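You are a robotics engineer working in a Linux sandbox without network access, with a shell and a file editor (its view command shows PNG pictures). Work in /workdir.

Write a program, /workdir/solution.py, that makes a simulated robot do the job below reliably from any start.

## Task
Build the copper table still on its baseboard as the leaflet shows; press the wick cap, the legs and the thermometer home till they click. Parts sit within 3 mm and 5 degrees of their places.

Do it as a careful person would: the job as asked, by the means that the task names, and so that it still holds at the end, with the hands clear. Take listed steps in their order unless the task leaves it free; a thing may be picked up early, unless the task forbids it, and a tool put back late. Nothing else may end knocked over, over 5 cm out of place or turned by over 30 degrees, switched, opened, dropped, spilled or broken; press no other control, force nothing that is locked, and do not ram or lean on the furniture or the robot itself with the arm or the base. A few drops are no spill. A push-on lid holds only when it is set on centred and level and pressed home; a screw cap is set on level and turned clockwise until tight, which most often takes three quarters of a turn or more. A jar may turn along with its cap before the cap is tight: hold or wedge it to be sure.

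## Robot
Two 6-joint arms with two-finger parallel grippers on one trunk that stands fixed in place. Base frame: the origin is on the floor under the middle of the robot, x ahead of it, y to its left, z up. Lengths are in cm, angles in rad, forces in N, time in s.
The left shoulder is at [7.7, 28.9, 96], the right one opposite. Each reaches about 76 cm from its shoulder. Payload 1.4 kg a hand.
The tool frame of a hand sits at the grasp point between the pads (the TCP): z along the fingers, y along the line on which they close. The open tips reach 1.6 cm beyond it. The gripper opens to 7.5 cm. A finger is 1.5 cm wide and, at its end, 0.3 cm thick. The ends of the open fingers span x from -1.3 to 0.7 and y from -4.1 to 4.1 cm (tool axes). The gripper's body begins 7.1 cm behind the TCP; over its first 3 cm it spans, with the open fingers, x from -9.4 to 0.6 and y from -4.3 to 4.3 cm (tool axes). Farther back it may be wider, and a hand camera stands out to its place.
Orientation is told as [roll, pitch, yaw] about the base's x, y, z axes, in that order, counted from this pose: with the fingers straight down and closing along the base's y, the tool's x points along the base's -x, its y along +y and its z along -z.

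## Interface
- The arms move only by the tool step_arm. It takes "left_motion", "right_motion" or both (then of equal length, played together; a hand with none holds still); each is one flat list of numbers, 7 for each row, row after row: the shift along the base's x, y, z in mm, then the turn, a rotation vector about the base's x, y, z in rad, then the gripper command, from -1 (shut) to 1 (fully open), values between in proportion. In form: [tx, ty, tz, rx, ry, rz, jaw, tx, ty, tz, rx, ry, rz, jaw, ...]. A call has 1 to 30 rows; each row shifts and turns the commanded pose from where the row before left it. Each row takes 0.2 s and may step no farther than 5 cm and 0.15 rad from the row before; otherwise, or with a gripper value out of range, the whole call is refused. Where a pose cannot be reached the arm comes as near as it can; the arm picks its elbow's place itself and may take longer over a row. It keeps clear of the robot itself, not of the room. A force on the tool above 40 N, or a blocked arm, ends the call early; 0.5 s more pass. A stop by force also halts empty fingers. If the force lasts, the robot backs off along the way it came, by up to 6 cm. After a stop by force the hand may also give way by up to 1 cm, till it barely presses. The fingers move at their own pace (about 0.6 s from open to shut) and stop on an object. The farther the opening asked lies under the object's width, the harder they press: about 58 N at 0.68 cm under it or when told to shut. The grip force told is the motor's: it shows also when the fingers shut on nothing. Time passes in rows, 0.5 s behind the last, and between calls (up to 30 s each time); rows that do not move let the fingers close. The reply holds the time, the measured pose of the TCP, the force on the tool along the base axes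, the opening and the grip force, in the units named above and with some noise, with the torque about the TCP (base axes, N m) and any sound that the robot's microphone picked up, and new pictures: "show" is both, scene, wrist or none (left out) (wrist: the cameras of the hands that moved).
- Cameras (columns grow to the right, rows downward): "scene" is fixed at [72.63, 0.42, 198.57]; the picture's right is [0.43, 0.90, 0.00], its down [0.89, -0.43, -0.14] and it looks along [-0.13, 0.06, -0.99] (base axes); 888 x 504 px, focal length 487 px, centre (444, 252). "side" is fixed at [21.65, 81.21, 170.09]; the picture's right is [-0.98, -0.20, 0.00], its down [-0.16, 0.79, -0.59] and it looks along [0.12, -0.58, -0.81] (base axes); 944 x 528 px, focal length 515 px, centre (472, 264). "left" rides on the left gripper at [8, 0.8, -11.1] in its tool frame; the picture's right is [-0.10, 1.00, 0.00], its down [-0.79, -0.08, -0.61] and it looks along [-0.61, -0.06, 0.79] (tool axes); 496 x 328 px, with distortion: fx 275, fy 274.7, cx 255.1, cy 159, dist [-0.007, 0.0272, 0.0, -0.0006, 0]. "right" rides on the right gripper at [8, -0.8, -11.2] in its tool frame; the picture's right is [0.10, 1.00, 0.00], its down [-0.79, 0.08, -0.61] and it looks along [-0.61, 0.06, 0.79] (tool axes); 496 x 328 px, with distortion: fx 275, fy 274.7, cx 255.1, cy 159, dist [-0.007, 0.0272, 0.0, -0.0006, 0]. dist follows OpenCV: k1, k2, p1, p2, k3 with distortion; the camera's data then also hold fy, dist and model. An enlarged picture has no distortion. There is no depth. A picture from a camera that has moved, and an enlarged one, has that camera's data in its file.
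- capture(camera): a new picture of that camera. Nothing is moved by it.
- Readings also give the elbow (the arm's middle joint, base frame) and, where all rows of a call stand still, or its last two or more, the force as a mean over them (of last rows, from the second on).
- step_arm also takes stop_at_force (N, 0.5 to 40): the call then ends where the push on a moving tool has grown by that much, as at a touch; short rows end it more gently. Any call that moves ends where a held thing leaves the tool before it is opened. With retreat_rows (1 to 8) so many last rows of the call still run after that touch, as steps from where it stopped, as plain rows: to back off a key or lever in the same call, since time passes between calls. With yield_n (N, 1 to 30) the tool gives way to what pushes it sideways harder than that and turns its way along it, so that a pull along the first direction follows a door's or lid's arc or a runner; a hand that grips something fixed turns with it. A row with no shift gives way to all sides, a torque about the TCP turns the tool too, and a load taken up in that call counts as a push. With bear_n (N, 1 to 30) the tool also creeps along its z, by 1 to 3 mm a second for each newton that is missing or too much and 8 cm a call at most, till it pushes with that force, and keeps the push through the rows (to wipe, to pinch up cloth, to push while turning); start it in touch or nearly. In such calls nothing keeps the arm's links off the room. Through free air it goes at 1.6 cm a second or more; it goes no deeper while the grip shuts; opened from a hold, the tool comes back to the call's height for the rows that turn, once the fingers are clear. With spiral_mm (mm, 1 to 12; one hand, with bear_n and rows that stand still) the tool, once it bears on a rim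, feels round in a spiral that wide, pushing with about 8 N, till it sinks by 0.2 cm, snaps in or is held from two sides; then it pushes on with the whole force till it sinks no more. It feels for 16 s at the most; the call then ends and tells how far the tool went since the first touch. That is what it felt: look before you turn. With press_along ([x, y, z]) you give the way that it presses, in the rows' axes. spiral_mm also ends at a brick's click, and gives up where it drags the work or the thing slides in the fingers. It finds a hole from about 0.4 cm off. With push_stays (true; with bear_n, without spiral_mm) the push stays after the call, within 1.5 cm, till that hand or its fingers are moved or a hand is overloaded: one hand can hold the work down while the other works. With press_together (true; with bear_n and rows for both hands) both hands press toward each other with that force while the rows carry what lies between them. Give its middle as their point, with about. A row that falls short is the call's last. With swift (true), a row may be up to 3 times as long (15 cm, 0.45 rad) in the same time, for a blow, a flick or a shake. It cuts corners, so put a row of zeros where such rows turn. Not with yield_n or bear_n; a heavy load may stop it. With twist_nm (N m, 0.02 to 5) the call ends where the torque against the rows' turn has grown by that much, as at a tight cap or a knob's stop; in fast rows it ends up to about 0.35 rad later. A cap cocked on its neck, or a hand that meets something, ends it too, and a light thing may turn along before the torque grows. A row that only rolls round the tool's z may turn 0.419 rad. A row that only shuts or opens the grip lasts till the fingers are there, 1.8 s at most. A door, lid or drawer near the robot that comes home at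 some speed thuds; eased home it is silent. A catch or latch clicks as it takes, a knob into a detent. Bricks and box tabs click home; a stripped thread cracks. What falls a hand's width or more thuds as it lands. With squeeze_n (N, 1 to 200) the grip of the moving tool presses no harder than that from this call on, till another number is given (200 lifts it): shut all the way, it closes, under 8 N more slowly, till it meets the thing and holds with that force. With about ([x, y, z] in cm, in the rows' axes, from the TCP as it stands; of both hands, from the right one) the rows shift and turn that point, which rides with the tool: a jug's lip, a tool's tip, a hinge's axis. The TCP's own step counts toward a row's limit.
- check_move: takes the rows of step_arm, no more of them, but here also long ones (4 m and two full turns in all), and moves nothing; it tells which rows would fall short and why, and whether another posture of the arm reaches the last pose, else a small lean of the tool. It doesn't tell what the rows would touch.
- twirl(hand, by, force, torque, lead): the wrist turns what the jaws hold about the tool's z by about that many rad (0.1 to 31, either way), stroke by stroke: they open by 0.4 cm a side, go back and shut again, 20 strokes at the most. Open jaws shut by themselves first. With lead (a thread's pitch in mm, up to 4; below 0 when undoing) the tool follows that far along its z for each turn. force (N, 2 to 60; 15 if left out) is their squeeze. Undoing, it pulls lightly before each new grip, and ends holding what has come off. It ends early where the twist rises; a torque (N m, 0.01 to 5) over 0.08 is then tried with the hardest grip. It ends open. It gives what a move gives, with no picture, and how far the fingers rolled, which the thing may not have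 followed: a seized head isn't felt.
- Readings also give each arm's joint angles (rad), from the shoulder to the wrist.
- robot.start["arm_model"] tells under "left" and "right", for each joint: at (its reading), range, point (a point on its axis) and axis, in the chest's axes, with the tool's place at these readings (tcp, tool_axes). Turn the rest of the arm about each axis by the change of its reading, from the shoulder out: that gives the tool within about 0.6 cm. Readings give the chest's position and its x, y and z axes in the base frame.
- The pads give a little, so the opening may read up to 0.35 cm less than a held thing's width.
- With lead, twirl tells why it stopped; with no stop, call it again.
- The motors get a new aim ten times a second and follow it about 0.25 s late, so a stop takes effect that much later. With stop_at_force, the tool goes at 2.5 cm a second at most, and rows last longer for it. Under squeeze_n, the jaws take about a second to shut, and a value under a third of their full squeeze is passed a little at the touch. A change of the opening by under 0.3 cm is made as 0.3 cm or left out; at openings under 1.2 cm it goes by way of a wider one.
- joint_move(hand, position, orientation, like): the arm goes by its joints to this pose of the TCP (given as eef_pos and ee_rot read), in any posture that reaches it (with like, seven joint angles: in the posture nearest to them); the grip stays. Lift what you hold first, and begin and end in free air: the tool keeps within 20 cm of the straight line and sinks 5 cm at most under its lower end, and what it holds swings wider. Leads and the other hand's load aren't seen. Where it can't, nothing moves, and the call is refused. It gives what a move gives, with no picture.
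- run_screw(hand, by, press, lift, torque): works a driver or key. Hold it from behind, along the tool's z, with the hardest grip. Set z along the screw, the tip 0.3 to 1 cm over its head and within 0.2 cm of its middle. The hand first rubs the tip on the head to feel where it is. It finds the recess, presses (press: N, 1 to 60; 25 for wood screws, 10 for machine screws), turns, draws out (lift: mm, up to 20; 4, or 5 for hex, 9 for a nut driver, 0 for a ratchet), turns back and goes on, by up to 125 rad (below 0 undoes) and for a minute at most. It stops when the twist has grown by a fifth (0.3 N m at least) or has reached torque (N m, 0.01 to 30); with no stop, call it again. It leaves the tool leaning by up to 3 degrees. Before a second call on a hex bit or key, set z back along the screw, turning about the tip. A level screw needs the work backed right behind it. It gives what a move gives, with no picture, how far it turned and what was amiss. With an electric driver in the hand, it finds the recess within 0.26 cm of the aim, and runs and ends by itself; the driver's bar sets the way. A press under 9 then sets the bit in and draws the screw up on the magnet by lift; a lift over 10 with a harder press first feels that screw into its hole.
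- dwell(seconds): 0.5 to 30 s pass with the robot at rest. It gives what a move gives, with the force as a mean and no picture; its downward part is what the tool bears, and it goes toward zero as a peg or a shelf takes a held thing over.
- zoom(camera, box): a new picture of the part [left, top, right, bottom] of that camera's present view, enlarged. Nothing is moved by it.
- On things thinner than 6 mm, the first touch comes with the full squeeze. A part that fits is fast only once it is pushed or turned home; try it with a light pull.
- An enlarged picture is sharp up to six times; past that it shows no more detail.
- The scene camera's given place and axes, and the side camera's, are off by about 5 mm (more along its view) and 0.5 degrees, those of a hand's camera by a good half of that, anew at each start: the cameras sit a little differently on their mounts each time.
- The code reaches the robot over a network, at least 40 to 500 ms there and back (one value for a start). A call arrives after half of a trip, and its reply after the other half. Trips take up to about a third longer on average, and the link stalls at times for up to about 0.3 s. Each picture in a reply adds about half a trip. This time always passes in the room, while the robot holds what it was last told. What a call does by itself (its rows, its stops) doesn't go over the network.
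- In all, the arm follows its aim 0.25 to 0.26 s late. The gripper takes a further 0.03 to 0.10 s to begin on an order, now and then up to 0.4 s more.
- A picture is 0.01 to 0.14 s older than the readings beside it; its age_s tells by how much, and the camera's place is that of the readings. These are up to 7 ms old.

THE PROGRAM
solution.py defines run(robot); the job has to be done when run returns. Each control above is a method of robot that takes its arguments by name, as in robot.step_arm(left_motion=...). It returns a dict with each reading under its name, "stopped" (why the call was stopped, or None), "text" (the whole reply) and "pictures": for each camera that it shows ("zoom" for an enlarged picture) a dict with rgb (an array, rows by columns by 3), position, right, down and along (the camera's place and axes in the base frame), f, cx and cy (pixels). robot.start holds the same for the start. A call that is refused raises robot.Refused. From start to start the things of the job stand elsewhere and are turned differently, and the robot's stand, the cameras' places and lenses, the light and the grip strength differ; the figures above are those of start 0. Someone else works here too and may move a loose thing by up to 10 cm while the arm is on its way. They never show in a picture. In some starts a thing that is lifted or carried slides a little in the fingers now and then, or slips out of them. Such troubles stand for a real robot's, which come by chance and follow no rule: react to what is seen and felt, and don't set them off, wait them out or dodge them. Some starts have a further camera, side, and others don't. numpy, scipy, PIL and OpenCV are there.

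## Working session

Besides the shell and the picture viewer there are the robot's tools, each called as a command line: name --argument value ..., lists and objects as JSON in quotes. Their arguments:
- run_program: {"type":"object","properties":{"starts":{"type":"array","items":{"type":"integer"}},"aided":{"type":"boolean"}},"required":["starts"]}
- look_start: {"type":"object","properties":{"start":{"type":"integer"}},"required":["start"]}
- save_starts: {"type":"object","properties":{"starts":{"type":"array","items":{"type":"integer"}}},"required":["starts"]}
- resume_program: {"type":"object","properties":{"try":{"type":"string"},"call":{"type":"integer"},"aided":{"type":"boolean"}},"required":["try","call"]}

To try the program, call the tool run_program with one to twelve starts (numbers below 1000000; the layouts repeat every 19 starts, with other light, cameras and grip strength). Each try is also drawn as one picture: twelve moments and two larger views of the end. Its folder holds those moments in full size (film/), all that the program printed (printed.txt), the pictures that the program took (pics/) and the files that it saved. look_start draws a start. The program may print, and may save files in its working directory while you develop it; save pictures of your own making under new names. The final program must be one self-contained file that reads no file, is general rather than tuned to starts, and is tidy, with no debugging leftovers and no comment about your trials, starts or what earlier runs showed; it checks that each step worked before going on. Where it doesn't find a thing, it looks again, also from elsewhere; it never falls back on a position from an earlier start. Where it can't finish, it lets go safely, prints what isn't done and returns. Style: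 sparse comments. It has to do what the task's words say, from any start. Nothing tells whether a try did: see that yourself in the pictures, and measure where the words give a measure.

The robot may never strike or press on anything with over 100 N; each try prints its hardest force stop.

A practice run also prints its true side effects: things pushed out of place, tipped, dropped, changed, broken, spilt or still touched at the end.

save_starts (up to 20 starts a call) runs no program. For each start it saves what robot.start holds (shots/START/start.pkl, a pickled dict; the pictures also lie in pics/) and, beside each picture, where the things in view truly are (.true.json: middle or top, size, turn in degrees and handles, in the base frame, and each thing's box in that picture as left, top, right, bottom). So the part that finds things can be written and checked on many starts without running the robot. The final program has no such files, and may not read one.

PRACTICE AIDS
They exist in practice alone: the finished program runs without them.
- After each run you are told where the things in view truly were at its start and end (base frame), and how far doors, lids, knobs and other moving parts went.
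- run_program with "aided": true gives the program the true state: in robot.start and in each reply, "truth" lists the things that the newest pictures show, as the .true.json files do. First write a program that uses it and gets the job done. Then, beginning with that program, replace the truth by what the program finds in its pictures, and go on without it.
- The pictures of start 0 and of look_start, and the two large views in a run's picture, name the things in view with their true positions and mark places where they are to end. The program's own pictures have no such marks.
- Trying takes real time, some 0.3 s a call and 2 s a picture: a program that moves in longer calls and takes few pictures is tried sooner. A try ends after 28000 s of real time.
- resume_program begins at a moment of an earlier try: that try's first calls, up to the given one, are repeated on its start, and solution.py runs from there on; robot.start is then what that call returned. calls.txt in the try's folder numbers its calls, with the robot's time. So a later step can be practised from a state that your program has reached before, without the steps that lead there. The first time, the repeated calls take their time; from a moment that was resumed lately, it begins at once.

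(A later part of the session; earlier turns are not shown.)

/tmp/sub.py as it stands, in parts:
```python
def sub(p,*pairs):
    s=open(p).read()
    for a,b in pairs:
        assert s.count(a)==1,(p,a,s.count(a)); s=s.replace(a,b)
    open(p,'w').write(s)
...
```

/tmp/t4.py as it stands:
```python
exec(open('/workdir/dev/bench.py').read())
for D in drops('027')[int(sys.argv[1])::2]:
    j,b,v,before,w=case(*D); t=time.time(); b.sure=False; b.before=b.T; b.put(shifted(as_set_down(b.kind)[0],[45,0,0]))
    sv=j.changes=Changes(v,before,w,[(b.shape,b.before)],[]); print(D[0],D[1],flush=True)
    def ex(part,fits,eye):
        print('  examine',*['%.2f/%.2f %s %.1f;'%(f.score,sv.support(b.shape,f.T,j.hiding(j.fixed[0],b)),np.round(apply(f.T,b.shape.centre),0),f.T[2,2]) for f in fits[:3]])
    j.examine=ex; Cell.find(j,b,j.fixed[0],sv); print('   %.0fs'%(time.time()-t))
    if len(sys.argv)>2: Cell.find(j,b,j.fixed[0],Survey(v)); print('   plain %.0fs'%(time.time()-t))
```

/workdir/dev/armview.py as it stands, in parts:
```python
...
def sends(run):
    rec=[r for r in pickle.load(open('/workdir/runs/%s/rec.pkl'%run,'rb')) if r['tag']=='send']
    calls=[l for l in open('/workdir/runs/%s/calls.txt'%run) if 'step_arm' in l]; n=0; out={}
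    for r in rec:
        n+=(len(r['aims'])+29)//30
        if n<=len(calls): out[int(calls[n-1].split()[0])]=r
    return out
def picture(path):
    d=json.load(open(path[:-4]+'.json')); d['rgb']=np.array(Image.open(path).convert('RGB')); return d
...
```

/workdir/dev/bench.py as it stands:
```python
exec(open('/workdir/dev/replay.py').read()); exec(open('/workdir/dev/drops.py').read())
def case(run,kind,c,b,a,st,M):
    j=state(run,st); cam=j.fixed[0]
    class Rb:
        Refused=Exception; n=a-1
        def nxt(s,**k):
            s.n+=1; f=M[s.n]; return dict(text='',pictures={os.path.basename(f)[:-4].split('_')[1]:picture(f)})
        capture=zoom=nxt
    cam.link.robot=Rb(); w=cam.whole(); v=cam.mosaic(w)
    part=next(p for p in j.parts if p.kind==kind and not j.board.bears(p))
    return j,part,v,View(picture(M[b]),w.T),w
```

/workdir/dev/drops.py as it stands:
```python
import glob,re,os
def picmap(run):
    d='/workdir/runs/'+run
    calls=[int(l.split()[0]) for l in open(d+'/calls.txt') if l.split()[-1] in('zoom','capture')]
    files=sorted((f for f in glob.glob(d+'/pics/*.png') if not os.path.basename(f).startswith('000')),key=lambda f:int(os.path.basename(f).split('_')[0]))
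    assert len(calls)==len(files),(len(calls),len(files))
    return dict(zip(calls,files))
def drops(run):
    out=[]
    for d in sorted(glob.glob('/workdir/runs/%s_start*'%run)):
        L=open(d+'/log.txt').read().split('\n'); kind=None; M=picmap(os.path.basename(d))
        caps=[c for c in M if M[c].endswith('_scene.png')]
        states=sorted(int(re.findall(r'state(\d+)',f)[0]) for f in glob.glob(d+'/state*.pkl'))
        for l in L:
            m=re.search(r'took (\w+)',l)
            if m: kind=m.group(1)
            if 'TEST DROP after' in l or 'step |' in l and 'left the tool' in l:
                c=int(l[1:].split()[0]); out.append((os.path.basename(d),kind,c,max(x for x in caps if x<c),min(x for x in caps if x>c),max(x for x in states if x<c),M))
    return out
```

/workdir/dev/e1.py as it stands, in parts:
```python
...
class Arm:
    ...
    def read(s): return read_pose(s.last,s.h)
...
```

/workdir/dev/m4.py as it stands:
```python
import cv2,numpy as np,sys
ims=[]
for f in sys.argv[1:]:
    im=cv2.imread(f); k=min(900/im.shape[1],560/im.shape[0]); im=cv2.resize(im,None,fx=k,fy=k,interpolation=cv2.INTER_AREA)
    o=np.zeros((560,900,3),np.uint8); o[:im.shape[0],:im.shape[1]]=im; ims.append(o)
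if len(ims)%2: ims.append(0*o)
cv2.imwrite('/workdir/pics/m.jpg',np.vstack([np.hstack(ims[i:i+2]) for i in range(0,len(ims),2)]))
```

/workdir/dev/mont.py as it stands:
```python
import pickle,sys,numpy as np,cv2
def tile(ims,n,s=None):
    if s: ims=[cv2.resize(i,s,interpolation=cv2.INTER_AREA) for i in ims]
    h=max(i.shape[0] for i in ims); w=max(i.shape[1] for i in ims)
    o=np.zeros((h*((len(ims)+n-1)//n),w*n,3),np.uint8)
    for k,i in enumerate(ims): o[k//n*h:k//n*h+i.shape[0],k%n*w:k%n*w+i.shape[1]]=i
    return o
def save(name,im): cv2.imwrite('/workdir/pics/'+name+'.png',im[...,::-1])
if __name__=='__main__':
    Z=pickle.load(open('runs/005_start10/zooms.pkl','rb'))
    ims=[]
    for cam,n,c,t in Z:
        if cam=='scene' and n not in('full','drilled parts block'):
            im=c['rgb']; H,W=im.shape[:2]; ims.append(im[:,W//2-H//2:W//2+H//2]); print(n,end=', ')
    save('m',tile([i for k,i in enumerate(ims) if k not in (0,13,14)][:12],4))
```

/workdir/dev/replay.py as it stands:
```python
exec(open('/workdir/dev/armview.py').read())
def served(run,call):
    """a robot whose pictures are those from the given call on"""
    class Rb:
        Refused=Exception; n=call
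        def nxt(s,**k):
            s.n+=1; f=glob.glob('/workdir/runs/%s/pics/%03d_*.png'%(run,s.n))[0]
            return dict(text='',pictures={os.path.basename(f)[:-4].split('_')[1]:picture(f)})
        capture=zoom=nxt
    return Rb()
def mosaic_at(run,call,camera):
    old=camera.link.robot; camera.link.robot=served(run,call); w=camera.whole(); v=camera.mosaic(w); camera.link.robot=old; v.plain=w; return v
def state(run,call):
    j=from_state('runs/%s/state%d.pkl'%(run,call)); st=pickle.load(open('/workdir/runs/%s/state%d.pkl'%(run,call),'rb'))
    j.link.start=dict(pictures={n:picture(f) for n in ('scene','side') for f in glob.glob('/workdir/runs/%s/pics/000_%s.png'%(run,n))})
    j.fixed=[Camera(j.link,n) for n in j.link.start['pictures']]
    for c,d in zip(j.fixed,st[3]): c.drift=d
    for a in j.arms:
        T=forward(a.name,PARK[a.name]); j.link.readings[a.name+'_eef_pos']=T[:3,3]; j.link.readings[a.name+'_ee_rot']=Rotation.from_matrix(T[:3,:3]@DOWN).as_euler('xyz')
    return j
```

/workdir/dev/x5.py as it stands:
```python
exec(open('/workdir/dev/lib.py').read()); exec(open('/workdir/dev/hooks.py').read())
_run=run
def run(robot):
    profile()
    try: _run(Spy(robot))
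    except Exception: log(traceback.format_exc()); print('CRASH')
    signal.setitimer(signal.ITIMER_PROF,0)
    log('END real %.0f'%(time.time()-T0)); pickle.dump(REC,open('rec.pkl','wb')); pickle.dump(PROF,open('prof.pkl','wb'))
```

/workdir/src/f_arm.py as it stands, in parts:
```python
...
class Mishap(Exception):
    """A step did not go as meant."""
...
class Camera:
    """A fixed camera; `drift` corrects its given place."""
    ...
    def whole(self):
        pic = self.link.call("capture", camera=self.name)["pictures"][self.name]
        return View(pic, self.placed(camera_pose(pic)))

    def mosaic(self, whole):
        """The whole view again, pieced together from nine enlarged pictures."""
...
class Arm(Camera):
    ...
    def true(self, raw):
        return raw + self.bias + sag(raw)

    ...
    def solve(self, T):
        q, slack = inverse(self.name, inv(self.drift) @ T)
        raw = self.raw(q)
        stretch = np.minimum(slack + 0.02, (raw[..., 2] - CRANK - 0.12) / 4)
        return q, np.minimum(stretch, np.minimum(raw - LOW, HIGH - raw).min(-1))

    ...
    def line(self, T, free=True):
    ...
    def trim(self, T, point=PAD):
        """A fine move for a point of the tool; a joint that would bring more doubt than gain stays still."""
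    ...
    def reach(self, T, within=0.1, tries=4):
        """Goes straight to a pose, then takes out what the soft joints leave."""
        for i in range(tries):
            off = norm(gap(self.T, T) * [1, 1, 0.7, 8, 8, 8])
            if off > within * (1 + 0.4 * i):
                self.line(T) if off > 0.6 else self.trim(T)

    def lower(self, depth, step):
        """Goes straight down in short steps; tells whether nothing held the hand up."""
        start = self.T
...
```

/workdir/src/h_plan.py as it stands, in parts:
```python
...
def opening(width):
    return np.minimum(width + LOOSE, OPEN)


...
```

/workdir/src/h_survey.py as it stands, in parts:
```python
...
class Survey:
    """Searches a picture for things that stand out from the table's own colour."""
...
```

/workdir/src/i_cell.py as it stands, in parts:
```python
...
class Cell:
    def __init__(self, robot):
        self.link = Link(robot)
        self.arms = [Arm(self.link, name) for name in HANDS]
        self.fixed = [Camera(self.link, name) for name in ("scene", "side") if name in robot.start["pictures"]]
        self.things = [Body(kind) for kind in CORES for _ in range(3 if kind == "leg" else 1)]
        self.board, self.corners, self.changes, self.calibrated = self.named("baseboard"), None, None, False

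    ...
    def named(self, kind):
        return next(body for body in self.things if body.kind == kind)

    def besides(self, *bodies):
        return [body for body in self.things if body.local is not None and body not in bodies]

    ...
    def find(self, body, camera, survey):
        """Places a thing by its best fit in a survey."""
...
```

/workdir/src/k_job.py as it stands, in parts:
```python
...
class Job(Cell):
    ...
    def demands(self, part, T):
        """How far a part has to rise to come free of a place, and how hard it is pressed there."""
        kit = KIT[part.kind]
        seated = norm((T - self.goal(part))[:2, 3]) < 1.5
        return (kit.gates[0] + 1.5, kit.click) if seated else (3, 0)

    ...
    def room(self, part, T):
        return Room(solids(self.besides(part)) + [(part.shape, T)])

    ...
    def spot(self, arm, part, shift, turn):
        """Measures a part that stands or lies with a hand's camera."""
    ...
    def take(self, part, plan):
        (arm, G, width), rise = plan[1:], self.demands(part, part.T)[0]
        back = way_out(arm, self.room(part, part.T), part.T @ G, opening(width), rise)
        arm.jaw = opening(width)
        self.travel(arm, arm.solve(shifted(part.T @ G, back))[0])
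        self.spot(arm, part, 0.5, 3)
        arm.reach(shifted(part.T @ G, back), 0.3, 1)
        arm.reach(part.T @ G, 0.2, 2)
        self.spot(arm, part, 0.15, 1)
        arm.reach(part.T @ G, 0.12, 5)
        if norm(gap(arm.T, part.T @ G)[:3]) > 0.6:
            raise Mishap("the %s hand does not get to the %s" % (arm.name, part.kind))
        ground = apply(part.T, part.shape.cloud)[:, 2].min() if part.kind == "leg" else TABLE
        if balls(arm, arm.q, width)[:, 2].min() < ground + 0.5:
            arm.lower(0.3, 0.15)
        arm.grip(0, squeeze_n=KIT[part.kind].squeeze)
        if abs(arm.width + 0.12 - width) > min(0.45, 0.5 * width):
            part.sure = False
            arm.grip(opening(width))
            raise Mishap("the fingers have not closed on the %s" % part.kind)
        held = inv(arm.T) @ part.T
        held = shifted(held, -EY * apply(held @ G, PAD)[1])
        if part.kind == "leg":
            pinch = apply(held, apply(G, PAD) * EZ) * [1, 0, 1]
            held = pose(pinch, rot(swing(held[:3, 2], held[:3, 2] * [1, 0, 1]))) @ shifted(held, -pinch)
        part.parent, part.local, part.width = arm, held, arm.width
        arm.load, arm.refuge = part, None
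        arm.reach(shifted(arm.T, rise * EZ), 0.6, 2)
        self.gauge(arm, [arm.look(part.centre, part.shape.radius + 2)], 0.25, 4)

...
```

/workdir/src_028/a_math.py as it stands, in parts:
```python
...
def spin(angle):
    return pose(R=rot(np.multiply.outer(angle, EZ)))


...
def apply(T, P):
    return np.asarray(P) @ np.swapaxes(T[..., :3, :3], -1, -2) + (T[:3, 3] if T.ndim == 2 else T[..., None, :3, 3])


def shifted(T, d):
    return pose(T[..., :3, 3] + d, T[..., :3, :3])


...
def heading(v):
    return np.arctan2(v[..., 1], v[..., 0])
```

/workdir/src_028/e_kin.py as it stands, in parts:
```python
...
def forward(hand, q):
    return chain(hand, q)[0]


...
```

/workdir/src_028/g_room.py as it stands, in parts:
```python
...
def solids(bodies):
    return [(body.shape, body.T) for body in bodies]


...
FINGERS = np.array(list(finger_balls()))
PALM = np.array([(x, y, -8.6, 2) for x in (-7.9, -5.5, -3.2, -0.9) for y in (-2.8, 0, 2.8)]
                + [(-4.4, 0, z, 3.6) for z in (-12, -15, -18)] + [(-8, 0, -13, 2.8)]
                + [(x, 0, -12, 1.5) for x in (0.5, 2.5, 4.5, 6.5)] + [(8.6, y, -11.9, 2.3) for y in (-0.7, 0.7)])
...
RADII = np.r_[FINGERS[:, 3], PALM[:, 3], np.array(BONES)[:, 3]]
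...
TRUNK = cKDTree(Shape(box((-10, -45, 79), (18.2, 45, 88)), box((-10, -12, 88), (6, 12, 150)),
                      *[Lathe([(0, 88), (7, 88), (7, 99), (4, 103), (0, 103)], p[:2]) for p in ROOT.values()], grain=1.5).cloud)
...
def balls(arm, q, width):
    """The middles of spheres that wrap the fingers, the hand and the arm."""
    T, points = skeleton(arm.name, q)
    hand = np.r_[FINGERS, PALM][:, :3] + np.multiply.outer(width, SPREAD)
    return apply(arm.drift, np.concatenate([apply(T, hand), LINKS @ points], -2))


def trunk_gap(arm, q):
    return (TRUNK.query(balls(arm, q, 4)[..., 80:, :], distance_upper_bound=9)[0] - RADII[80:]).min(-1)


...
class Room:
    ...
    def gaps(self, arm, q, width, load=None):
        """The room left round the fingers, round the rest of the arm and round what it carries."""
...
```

```bash
cd /workdir && grep -n -B14 -A12 "stopped" runs/028_start68/log.txt | grep -v "register" | cut -c1-220 | head -60
```

```text
756-[617 974s]     seek#456 gauge cooler score 0.57 n 343 strain 0.1 [-0.2  0.1 -0.2 -0.  -0.  -0.1]
757-[617 974s]    measure [-0.9 -0.3  0.3 -0.1 -1.  -0.7]
758-[617 974s]   pressed True
763-[624 981s]     seek#461 seat cooler score 0.54 n 640 strain 0.5 [ 0.7 -0.1 -0.6  0.   1.  -0.5]
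764-[626 997s] SEATED [-0.7 -0.3 -0.6 -0.1  0.1 -1.3]
765-[631 997s]   glance leaf 0.87 base 0.77 bloc 0.86 ring 0.75 boil 0.71 head 0.68 cool 0.62 siev 0.65 burn 0.64 cap 0.00 coil 0.57 ther 0.46 leg 0.00 leg 0.00 leg 0.00 glas 0.62 rest 0.67
766-[633 997s] STEP coil 0 real 1981 cpu 428 mem 380
767-[633 997s]   choose coil 1.00 right lean 52 z 9.0
768-[636 1008s]     seek#462 spot coil score 0.48 n 306 strain 1.2 [ 1.5 -0.7 -0.9 -7.   4.7 -0.7]
769-[640 1012s]     seek#463 spot coil score 0.48 n 421 strain 2.5 [ 0.8 -1.5 -1.5 -1.4  2.1 -0.5]
770:[643 1016s]    step | stopped in row 1 (right hand): the force on the tool passed its limit at 42 N (the readings are from after the stop); the commanded pose is now the measured one / stopped in row 1 (right hand): 
771:[643 1016s]   !! take the right arm was stopped: stopped in row 1 (right hand): the force on the tool passed its limit at 42 N (the readings are from after the stop); the commanded pose is now the measured one
772:[643 1016s] MISHAP the right arm was stopped: stopped in row 1 (right hand): the force on the tool passed its limit at 42 N (the readings are from after the stop); the commanded pose is now the measured one
773-[644 1017s]   recovered [(2.54, None), (3.26, None)]
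774-[651 1026s]   glance leaf 0.86 base 0.77 bloc 0.86 ring 0.75 boil 0.71 head 0.68 cool 0.61 siev 0.65 burn 0.64 cap 0.00 coil 0.61 ther 0.45 leg 0.00 leg 0.00 leg 0.00 glas 0.62 rest 0.67
775-[653 1026s] STEP coil 1 real 2007 cpu 430 mem 380
776-[653 1026s]   choose coil 1.18 right lean 60 z 9.0
777-[656 1036s]     seek#464 spot coil score 0.54 n 299 strain 1.0 [-0.3  0.8 -0.5 -9.3 13.5 -1.4]
778-[659 1040s]     seek#465 spot coil score 0.54 n 322 strain 0.2 [ 0.3 -0.2 -0.1 -0.1  0.1  0.3]
779-[660 1042s]    trim [ 0.1  0.2  0.4  0.1 -0.1 -0.2]
780-[663 1045s]     seek#466 gauge coil score 0.58 n 266 strain 1.5 [-0.6 -1.3 -0.3 -0.2  0.1  0.3]
781-[663 1045s]   took coil w 1.77 local [ 0.4  1.1  0.4  0.2  0.1 -0.4]
782-[667 1054s]     seek#467 gauge coil score 0.58 n 267 strain 0.0 [-0.6 -0.4 -0.2  0.2 -0.2  0.2]
783-[667 1054s]   carried coil w 1.77 lean 61
784-[668 1061s]   post left
```

```bash
cd /workdir && sed -n 636,647p runs/028_start68/calls.txt | cut -c1-200; python3 dev/m4.py runs/028_start68/fits/{462,463,464,465}.jpg; python3 - <<'EOF'
import sys; sys.argv=['x']
exec(open('/workdir/dev/bench.py').read())
S=sends('028_start68')
for c in range(637,646):
    if c in S:
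        r=S[c]; T0=forward('right',r['raw0']); T1=forward('right',r['raw1']) if 'raw1' in r else T0; A=forward('right',r['aims'][-1]); print(c,r['who'],len(r['aims']),np.round(T0[:3,3],2),np.round(T1[:3,3],2),np.round(A[:3,3],2))
EOF
```

```text
636 1008.5 s zoom
637 1009.9 s step_arm
638 1011.5 s step_arm
639 1012.3 s step_arm
640 1012.4 s zoom
641 1013.4 s step_arm
642 1014.2 s step_arm
643 1015.5 s step_arm
644 1017.1 s step_arm
645 1023.7 s step_arm
646 1025.5 s step_arm
647 1025.6 s zoom
637 line/reach 3 [ 37.26 -28.1   79.65] [ 37.81 -28.08  79.82] [ 37.63 -28.19  79.57]
638 line/reach 5 [ 37.81 -28.08  79.82] [ 38.92 -30.42  76.92] [ 38.62 -31.2   75.99]
639 line/reach 1 [ 38.92 -30.42  76.92] [ 39.09 -30.41  76.88] [ 38.62 -31.2   75.98]
641 line/reach 1 [ 39.09 -30.41  76.88] [ 39.18 -30.46  76.83] [ 38.92 -31.26  75.97]
642 line/reach 1 [ 39.18 -30.46  76.83] [ 39.18 -30.54  76.75] [ 38.73 -31.34  75.88]
643 line/reach 1 [ 39.18 -30.54  76.75] [ 39.18 -30.54  76.75] [ 38.69 -31.36  75.87]
644 line/reach 5 [ 38.68 -30.49  76.77] [ 37.58 -28.4   79.39] [ 37.29 -27.97  79.86]
```

View /workdir/pics/m.jpg

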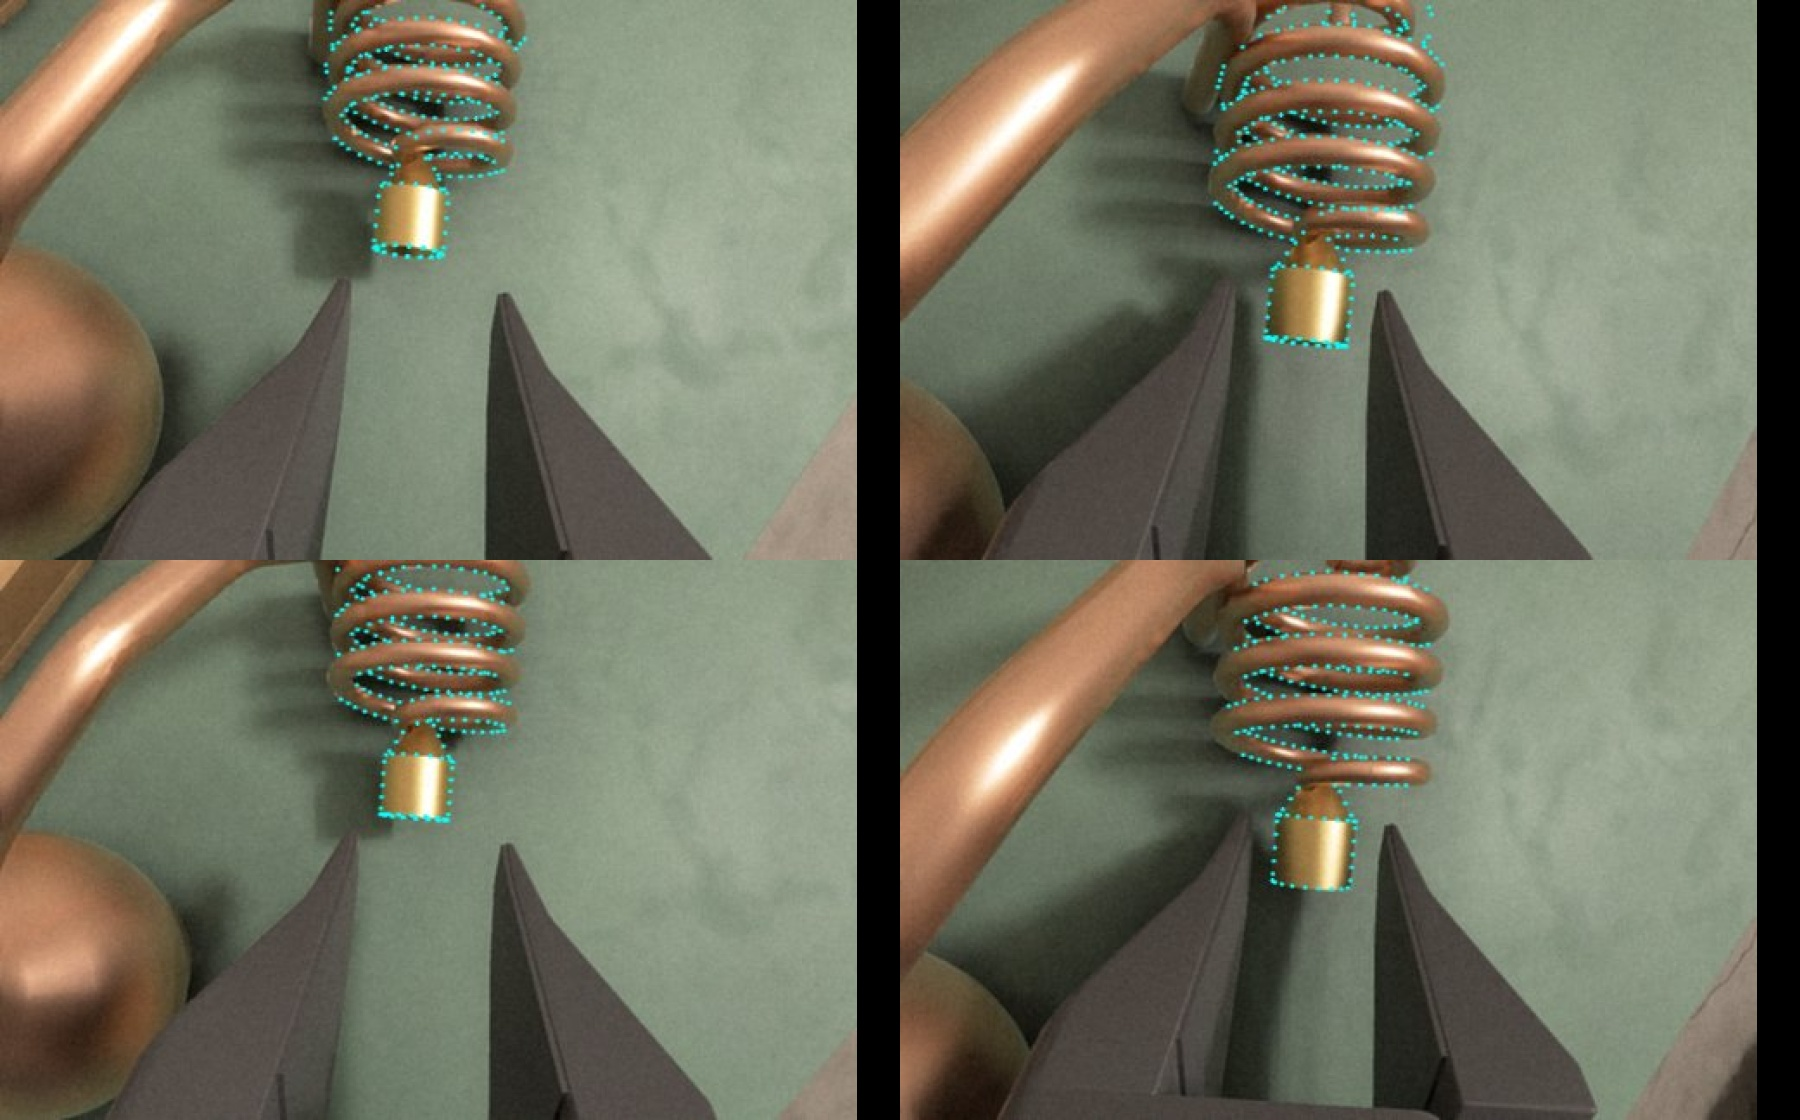

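```bash
cd /workdir && sed -n 90,159p src/g_room.py; python3 - <<'EOF'
import sys; sys.argv=['x']
exec(open('/workdir/dev/bench.py').read())
S=sends('028_start68'); j=state('028_start68',633); arm=j.arms[1]
for c in (637,638,642):
    q=arm.true(S[c]['raw1']); P=balls(arm,q,3.28)
    print(c,np.round(q,2),'trunk',trunk_gap(arm,q),'table',(P[:,2]-RADII-TABLE).min(),np.argmin(P[:,2]-RADII),len(FINGERS),len(PALM))
    for b in j.besides():
        d=cKDTree(apply(b.T,b.shape.cloud)).query(P)[0]-RADII
        if d.min()<2.5: print('   ',b.kind,round(d.min(),2),np.argmin(d),np.round(P[np.argmin(d)],1))
    d=TRUNK.query(P)[0]-RADII; print('   trunk',np.argmin(d),d.min(),P[np.argmin(d)])
EOF
```

```text
    if not own:
        lens = apply(T, [(-4.4, 0, -12), (8, 0, -12), (9, 0, -12)])
        links = Tube(np.r_[points, lens[:1]], 4.3)
        out.append((Shape(links, Tube(lens[:2], 0.9), Tube(lens[1:], 2.1), grain=3), arm.drift))
    return out


class Room:
    """Tells how much room an arm has among the given solids and the other arm."""

    def __init__(self, things, other=None, q=None):
        clouds = [apply(T, shape.cloud) for shape, T in things] + [TRUNK.data]
        if other is not None:
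            P = balls(other, other.q if q is None else q, other.width)
            wide = RADII[:, None, None] + 3.2
            clouds.append(thinned((P[:, None] + wide * GLOBE).reshape(-1, 3), 1.2))
        self.tree = cKDTree(np.concatenate(clouds), balanced_tree=False, compact_nodes=False)

    def around(self, P, r, most):
        d = self.tree.query(P, distance_upper_bound=np.max(r) + most)[0]
        return np.minimum((np.minimum(d, P[..., 2] - TABLE + 0.1) - r).min(-1), most)

    def gaps(self, arm, q, width, load=None):
        """The room left round the fingers, round the rest of the arm and round what it carries."""
        P, cuts = balls(arm, q, width), (0, 80, len(FINGERS), len(RADII) - len(LINKS), len(RADII))
        tips, roots, palm, links = (self.around(P[..., a:b, :], RADII[a:b], 2) for a, b in zip(cuts, cuts[1:]))
        carried = 2 + 0 * tips
        if load is not None:
            shape, local = load
            carried = self.around(apply(arm.drift @ forward(arm.name, q) @ local, shape.points), 0.2, 2)
        return np.stack([np.minimum(tips, roots), np.minimum(palm, links), carried], -1)

    def passes(self, arm, start, end, width, load, least):
        """Whether the straight way between two postures keeps the room asked for, less so near its ends."""
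        length = np.abs(end - start) @ [55, 55, 45, 28, 20, 12]
        u = np.linspace(0, 1, int(length / 1.2) + 3)[1:-1, None]
        need = np.minimum(np.minimum(least[0] + 0.1 * u * length, least[1] + 0.1 * (1 - u) * length), least[2])
        q = start + u * (end - start)
        return all((self.gaps(arm, q[k::5], width, load) >= need[k::5]).all() for k in range(min(5, len(q))))

    def route(self, arm, goal, width, load=None):
        """Postures to pass on a clear way to the goal."""
        ends = np.array([arm.q, goal])
        rng = np.random.default_rng(0)
        raised = [q + lift * np.array([0, -1, bend, -bend / 2, 0, 0]) for q in ends for lift in (0.1, 0.2, 0.35, 0.55) for bend in (0, 1)]
        between = ends[0] + rng.uniform(-0.1, 1.1, (90, 1)) * (goal - ends[0]) + rng.normal([0, -0.25, 0.1, 0, 0, 0], 0.25, (90, 6))
        nodes = np.r_[raised, between]
        nodes = nodes[arm.solve(arm.drift @ forward(arm.name, nodes))[1] > 0.03]
        nodes = np.r_[ends, nodes]
        room = self.gaps(arm, nodes, width, load)
        for wanted in (1.7, 0.9, 0.4):
            least = np.minimum(room - 0.15, wanted)
            cost, known = norm((nodes[:, None] - nodes) * [1.4, 1.4, 1, 0.7, 0.5, 0.4], axis=2) + 0.1, set()
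            tight = np.r_[False, False, room[2:].min(1) < wanted]
            cost[tight], cost[:, tight] = np.inf, np.inf
            for _ in range(120):
                far, before = dijkstra(cost, indices=1, return_predecessors=True)
                if np.isinf(far[0]):
                    break
                way = [0]
                while way[-1] != 1:
                    way.append(before[way[-1]])
                for i, j in zip(way, way[1:]):
                    if (i, j) not in known and not self.passes(arm, nodes[i], nodes[j], width, load, (least[i], least[j], wanted)):
                        cost[i, j] = cost[j, i] = np.inf
                        break
                    known.add((i, j))
                else:
                    return nodes[way[1:]]
        raise Mishap("there is no clear way for the %s arm" % arm.name)
637 [ 0.55  0.64  2.15  0.58 -0.76 -1.68] trunk inf table 3.0865805466370517 124 138 22
    head 2.35 106 [ 38.1 -23.   80.8]
   trunk 160 5.5436062671324775 [ 16.09 -23.88 109.51]
638 [ 0.46  0.73  2.17  0.4  -0.78 -1.79] trunk inf table 0.14259714503658927 124 138 22
    head 0.76 134 [ 39.  -23.4  79.5]
    coil 0.45 23 [ 37.6 -31.1  77.1]
   trunk 160 5.958298940519348 [ 17.65 -24.26 108.57]
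642 [ 0.45  0.75  2.12  0.47 -0.78 -1.81] trunk inf table 0.049748935542567096 124 138 22
    head 0.4 134 [ 39.4 -23.5  79.2]
    coil 0.27 23 [ 37.9 -31.2  77.1]
   trunk 160 5.961695130123222 [ 17.96 -24.27 108.33]
```

```bash
cd /workdir && cat > /tmp/e1.py <<'EOF'
exec(open('dev/sub.py').read())
sub('src/k_job.py',
('''        (arm, G, width), rise = plan[1:], self.demands(part, part.T)[0]
''','''        (arm, G, width), rise, planned = plan[1:], self.demands(part, part.T)[0], part.T
'''),
('''        self.spot(arm, part, 0.5, 3)
        arm.reach(shifted(part.T @ G, back), 0.3, 1)
''','''        self.spot(arm, part, 0.5, 3)
        if KIT[part.kind].turns == 36:
            G = spin(-heading((inv(planned) @ part.T)[:, 0])) @ G
        if self.room(part, part.T).gaps(arm, arm.solve(part.T @ G)[0], opening(width)).min() < -0.15:
            raise Mishap("there is less room round the %s than it seemed" % part.kind)
        arm.reach(shifted(part.T @ G, back), 0.3, 1)
'''))
sub('src/f_arm.py',
('''                self.line(T) if off > 0.6 else self.trim(T)
''','''                self.line(T) if off > 0.6 else self.trim(T)
                if norm(self.link.readings[self.name + "_contact_force"]) > 20:
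                    raise Mishap("the %s hand has met something" % self.name)
'''))
EOF
python3 /tmp/e1.py; python3 dev/fake.py 19 2>&1 | tail -5; python3 /tmp/t4.py 0 > /tmp/a.txt 2>&1 & python3 /tmp/t4.py 1 > /tmp/b.txt 2>&1; wait; grep -A2 "leg" /tmp/a.txt /tmp/b.txt | cut -c1-200 | head -50; grep -c Traceback /tmp/a.txt /tmp/b.txt
```

```text
19 EARLY thermometer bur 0.6/l32 cap 1.2/l0 leg 1.3/l55 leg 1.6/r55 leg 0.7/r31 rin 0.3/l8 boi 0.1/l8 sie 0.1/l15 gla 0.3/r31 coo 0.6/r31 coi inf(via 5.8) hea 0.8/l40 the 0.8/r76 12s
/tmp/a.txt:027_start56 leg
/tmp/a.txt-  examine 0.28/0.94 [52.  1. 76.] 0.2; 0.31/0.97 [51.  2. 77.] -0.6; 0.27/0.93 [52.  0. 75.] -0.3;
/tmp/a.txt-   6s
/tmp/a.txt:027_start57 leg
/tmp/a.txt-  examine 0.45/0.99 [68. -5. 75.] 0.0; 0.38/0.99 [67. -5. 75.] -0.3; 0.28/0.99 [68. -5. 75.] 0.0;
/tmp/a.txt-   9s
--
/tmp/a.txt:027_start59 leg
/tmp/a.txt-  examine 0.67/0.99 [ 54. -13.  75.] 0.0; 0.65/0.99 [ 54. -13.  75.] -0.0; 0.63/0.98 [ 54. -15.  74.] -0.0;
/tmp/a.txt-   3s
--
/tmp/a.txt:027_start61 leg
/tmp/a.txt-  examine 0.60/0.99 [60.  0. 74.] 0.0; 0.59/0.99 [60.  0. 75.] -0.0; 0.44/0.99 [60.  0. 74.] 0.0;
/tmp/a.txt-   3s
/tmp/a.txt:027_start62 leg
/tmp/a.txt-  examine 0.30/0.99 [ 53. -18.  75.] 0.0; 0.37/0.99 [ 52. -16.  77.] -0.6; 0.49/0.99 [ 53. -18.  77.] -0.6;
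/tmp/a.txt-   14s
/tmp/a.txt:027_start63 leg
/tmp/a.txt-  examine 0.38/0.99 [ 72. -11.  74.] -0.0; 0.35/0.98 [ 72. -11.  74.] -0.1; 0.38/0.98 [ 72. -10.  75.] -0.3;
/tmp/a.txt-  examine 0.28/0.99 [66. -7. 77.] -0.6;
/tmp/a.txt:0
/tmp/b.txt:0
```

```bash
cd /workdir; cat /tmp/t7.py | head -20; cat > /tmp/t10.py <<'EOF'
import sys; part=int(sys.argv[1]); sys.argv=['x']
exec(open('/workdir/dev/bench.py').read())
exec(''.join(open('/tmp/t7.py').read().split('\n\n')[0].splitlines(True)[1:]) if False else '')
def first_view(run):
    M=picmap(run); j=Job(R(3)); j.link.start=dict(pictures={'scene':picture('/workdir/runs/%s/pics/000_scene.png'%run)}); cam=Camera(j.link,'scene'); j.fixed=[cam]
    cs=sorted(M); i=next(k for k,c in enumerate(cs) if M[c].endswith('_scene.png')); files=[M[c] for c in cs[i:i+10]]
    class Rb:
        Refused=Exception
        def nxt(s,**k):
            f=files.pop(0); return dict(text='',pictures={os.path.basename(f)[:-4].split('_')[1]:picture(f)})
        capture=zoom=nxt
    j.link.robot=Rb(); return j,cam,cam.mosaic(cam.whole())
runs=sorted(os.path.basename(os.path.dirname(f)) for f in glob.glob('/workdir/runs/02[578]*/log.txt'))
for run in runs[part::2]:
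    j,cam,v=first_view(run); j.hiding=lambda camera,*but: solids(b for b in j.besides(*but) if b.sure); sv=Survey(v); out=[]
    sts=sorted(int(re.findall(r'state(\d+)',f)[0]) for f in glob.glob('/workdir/runs/%s/state*.pkl'%run)); old=state(run,sts[0])
    for k in ('leaflet','baseboard','block'):
        b=j.named(k); j.find(b,cam,sv); o=old.named(k); out.append('%s %.2f d%.1f'%(k[:4],b.clarity,norm(b.centre-o.centre) if b.local is not None and o.local is not None else 99))
    print(run,*out,flush=True)
EOF
python3 /tmp/t10.py 0 > /tmp/a.txt 2>&1 & python3 /tmp/t10.py 1 > /tmp/b.txt 2>&1; wait; cat /tmp/a.txt /tmp/b.txt
```

```text
exec(open('/workdir/dev/bench.py').read())
def first_view(run,name='scene'):
    M=picmap(run); c=min(x for x in M if M[x].endswith('_%s.png'%name))
    class Rb:
        Refused=Exception; n=c-1
        def nxt(s,**k):
            s.n+=1; f=M[s.n]; return dict(text='',pictures={os.path.basename(f)[:-4].split('_')[1]:picture(f)})
        capture=zoom=nxt
    class L: pass
    link=Link.__new__(Link); link.robot=Rb(); link.clicks=0; link.start=dict(pictures={name:picture('/workdir/runs/%s/pics/000_%s.png'%(run,name))})
    cam=Camera(link,name); return cam.mosaic(cam.whole())
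if __name__ in('x','__main__') and len(sys.argv)>1:
    v=first_view(sys.argv[1]); sv=Survey(v); print(v.eye,sv.pixel)
    fits=sv.find('leaflet',as_laid_out('leaflet'),[])
    for f in fits: print('%.2f %d merit %.1f'%(f.score,f.count,merit(f)),f.T[:3,3],np.degrees(heading(f.T[:,0])))
    img=draw(v,[(SHAPES['leaflet'],max(fits,key=merit).T)],spacing=9); img=cv2.resize(img,None,fx=.5,fy=.5,interpolation=cv2.INTER_AREA)
    m=cv2.resize(np.uint8(sv.bare*120+sv.inside*100),img.shape[1::-1]); cv2.imwrite('/workdir/pics/m.jpg',np.vstack([img[...,::-1],np.dstack([m]*3)]))
    print(sv.spots(3.5,sv.known([]),79,12))
025_start42 leaf 0.90 d0.0 base 0.75 d0.0 bloc 0.59 d0.0
025_start46 leaf 0.78 d0.0 base 0.66 d0.0 bloc 0.54 d0.0
025_start49 leaf 0.81 d0.0 base 0.66 d0.0 bloc 0.55 d0.0
025_start54 leaf 0.86 d0.0 base 0.69 d0.0 bloc 0.54 d0.0
027_start56 leaf 0.74 d0.1 base 0.81 d0.0 bloc 0.71 d0.0
027_start58 leaf 0.81 d0.0 base 0.73 d0.0 bloc 0.64 d0.0
027_start60 leaf 0.89 d0.0 base 0.73 d0.0 bloc 0.69 d0.0
027_start62 leaf 0.79 d0.0 base 0.65 d0.0 bloc 0.58 d0.0
028_start64 leaf 0.80 d0.0 base 0.78 d0.0 bloc 0.62 d0.0
028_start66 leaf 0.90 d0.0 base 0.67 d0.0 bloc 0.63 d0.0
028_start68 leaf 0.92 d0.0 base 0.79 d0.0 bloc 0.66 d0.0
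028_start70 leaf 0.90 d0.0 base 0.75 d0.0 bloc 0.55 d0.0
025_start45 leaf 0.71 d0.0 base 0.66 d0.0 bloc 0.60 d0.0
025_start48 leaf 0.91 d0.0 base 0.75 d0.0 bloc 0.59 d0.0
025_start52 leaf 0.94 d0.2 base 0.86 d0.0 bloc 0.60 d0.0
025_start55 leaf 0.77 d0.0 base 0.72 d0.0 bloc 0.53 d0.0
027_start57 leaf 0.68 d0.0 base 0.60 d0.0 bloc 0.55 d0.0
027_start59 leaf 0.86 d0.0 base 0.75 d0.0 bloc 0.64 d0.0
027_start61 leaf 0.66 d0.0 base 0.68 d0.0 bloc 0.54 d0.0
027_start63 leaf 0.64 d0.0 base 0.68 d0.0 bloc 0.57 d0.0
028_start65 leaf 0.65 d0.0 base 0.70 d0.0 bloc 0.61 d0.0
028_start67 leaf 0.81 d0.0 base 0.68 d0.0 bloc 0.53 d0.0
028_start69 leaf 0.79 d0.0 base 0.69 d0.0 bloc 0.62 d0.0
028_start71 leaf 0.75 d45.7 base 0.78 d3.0 bloc 0.60 d0.1
```

```bash
cd /workdir && cp -r src src_029 && cat solution.py && grep -n "respun" dev/hooks.py && cat dev/lib.py | head -20
```

```text
exec(open('/workdir/dev/x5.py').read())
72:_respun=respun
73:def respun(views,part,others):
74:    T=_respun(views,part,others); log('   respun %.0f'%np.degrees(heading((inv(part.T)@T)[:,0]))); return T
import glob,sys,pickle,json,time
for _f in sorted(glob.glob('/workdir/src/*.py')): exec(compile(open(_f).read(),_f,'exec'))
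sys.path.insert(0,'/workdir/dev')
from mont import tile,save
np.set_printoptions(precision=2,suppress=True,linewidth=170)
def draw(view,items,col=(0,255,255),img=None,k=1,others=(),spacing=5):
    img=cv2.resize(view.rgb,None,fx=k,fy=k,interpolation=cv2.INTER_CUBIC) if img is None else img
    for i,(sh,T) in enumerate(items):
        P,uv,n=view.outline(sh,T,[o for j,o in enumerate(items) if j!=i]+list(others),spacing=spacing)
        for p in uv: cv2.circle(img,tuple((((p+.5)*k-.5)*16).round().astype(int)),10,col,-1,cv2.LINE_AA,4)
    return img
```

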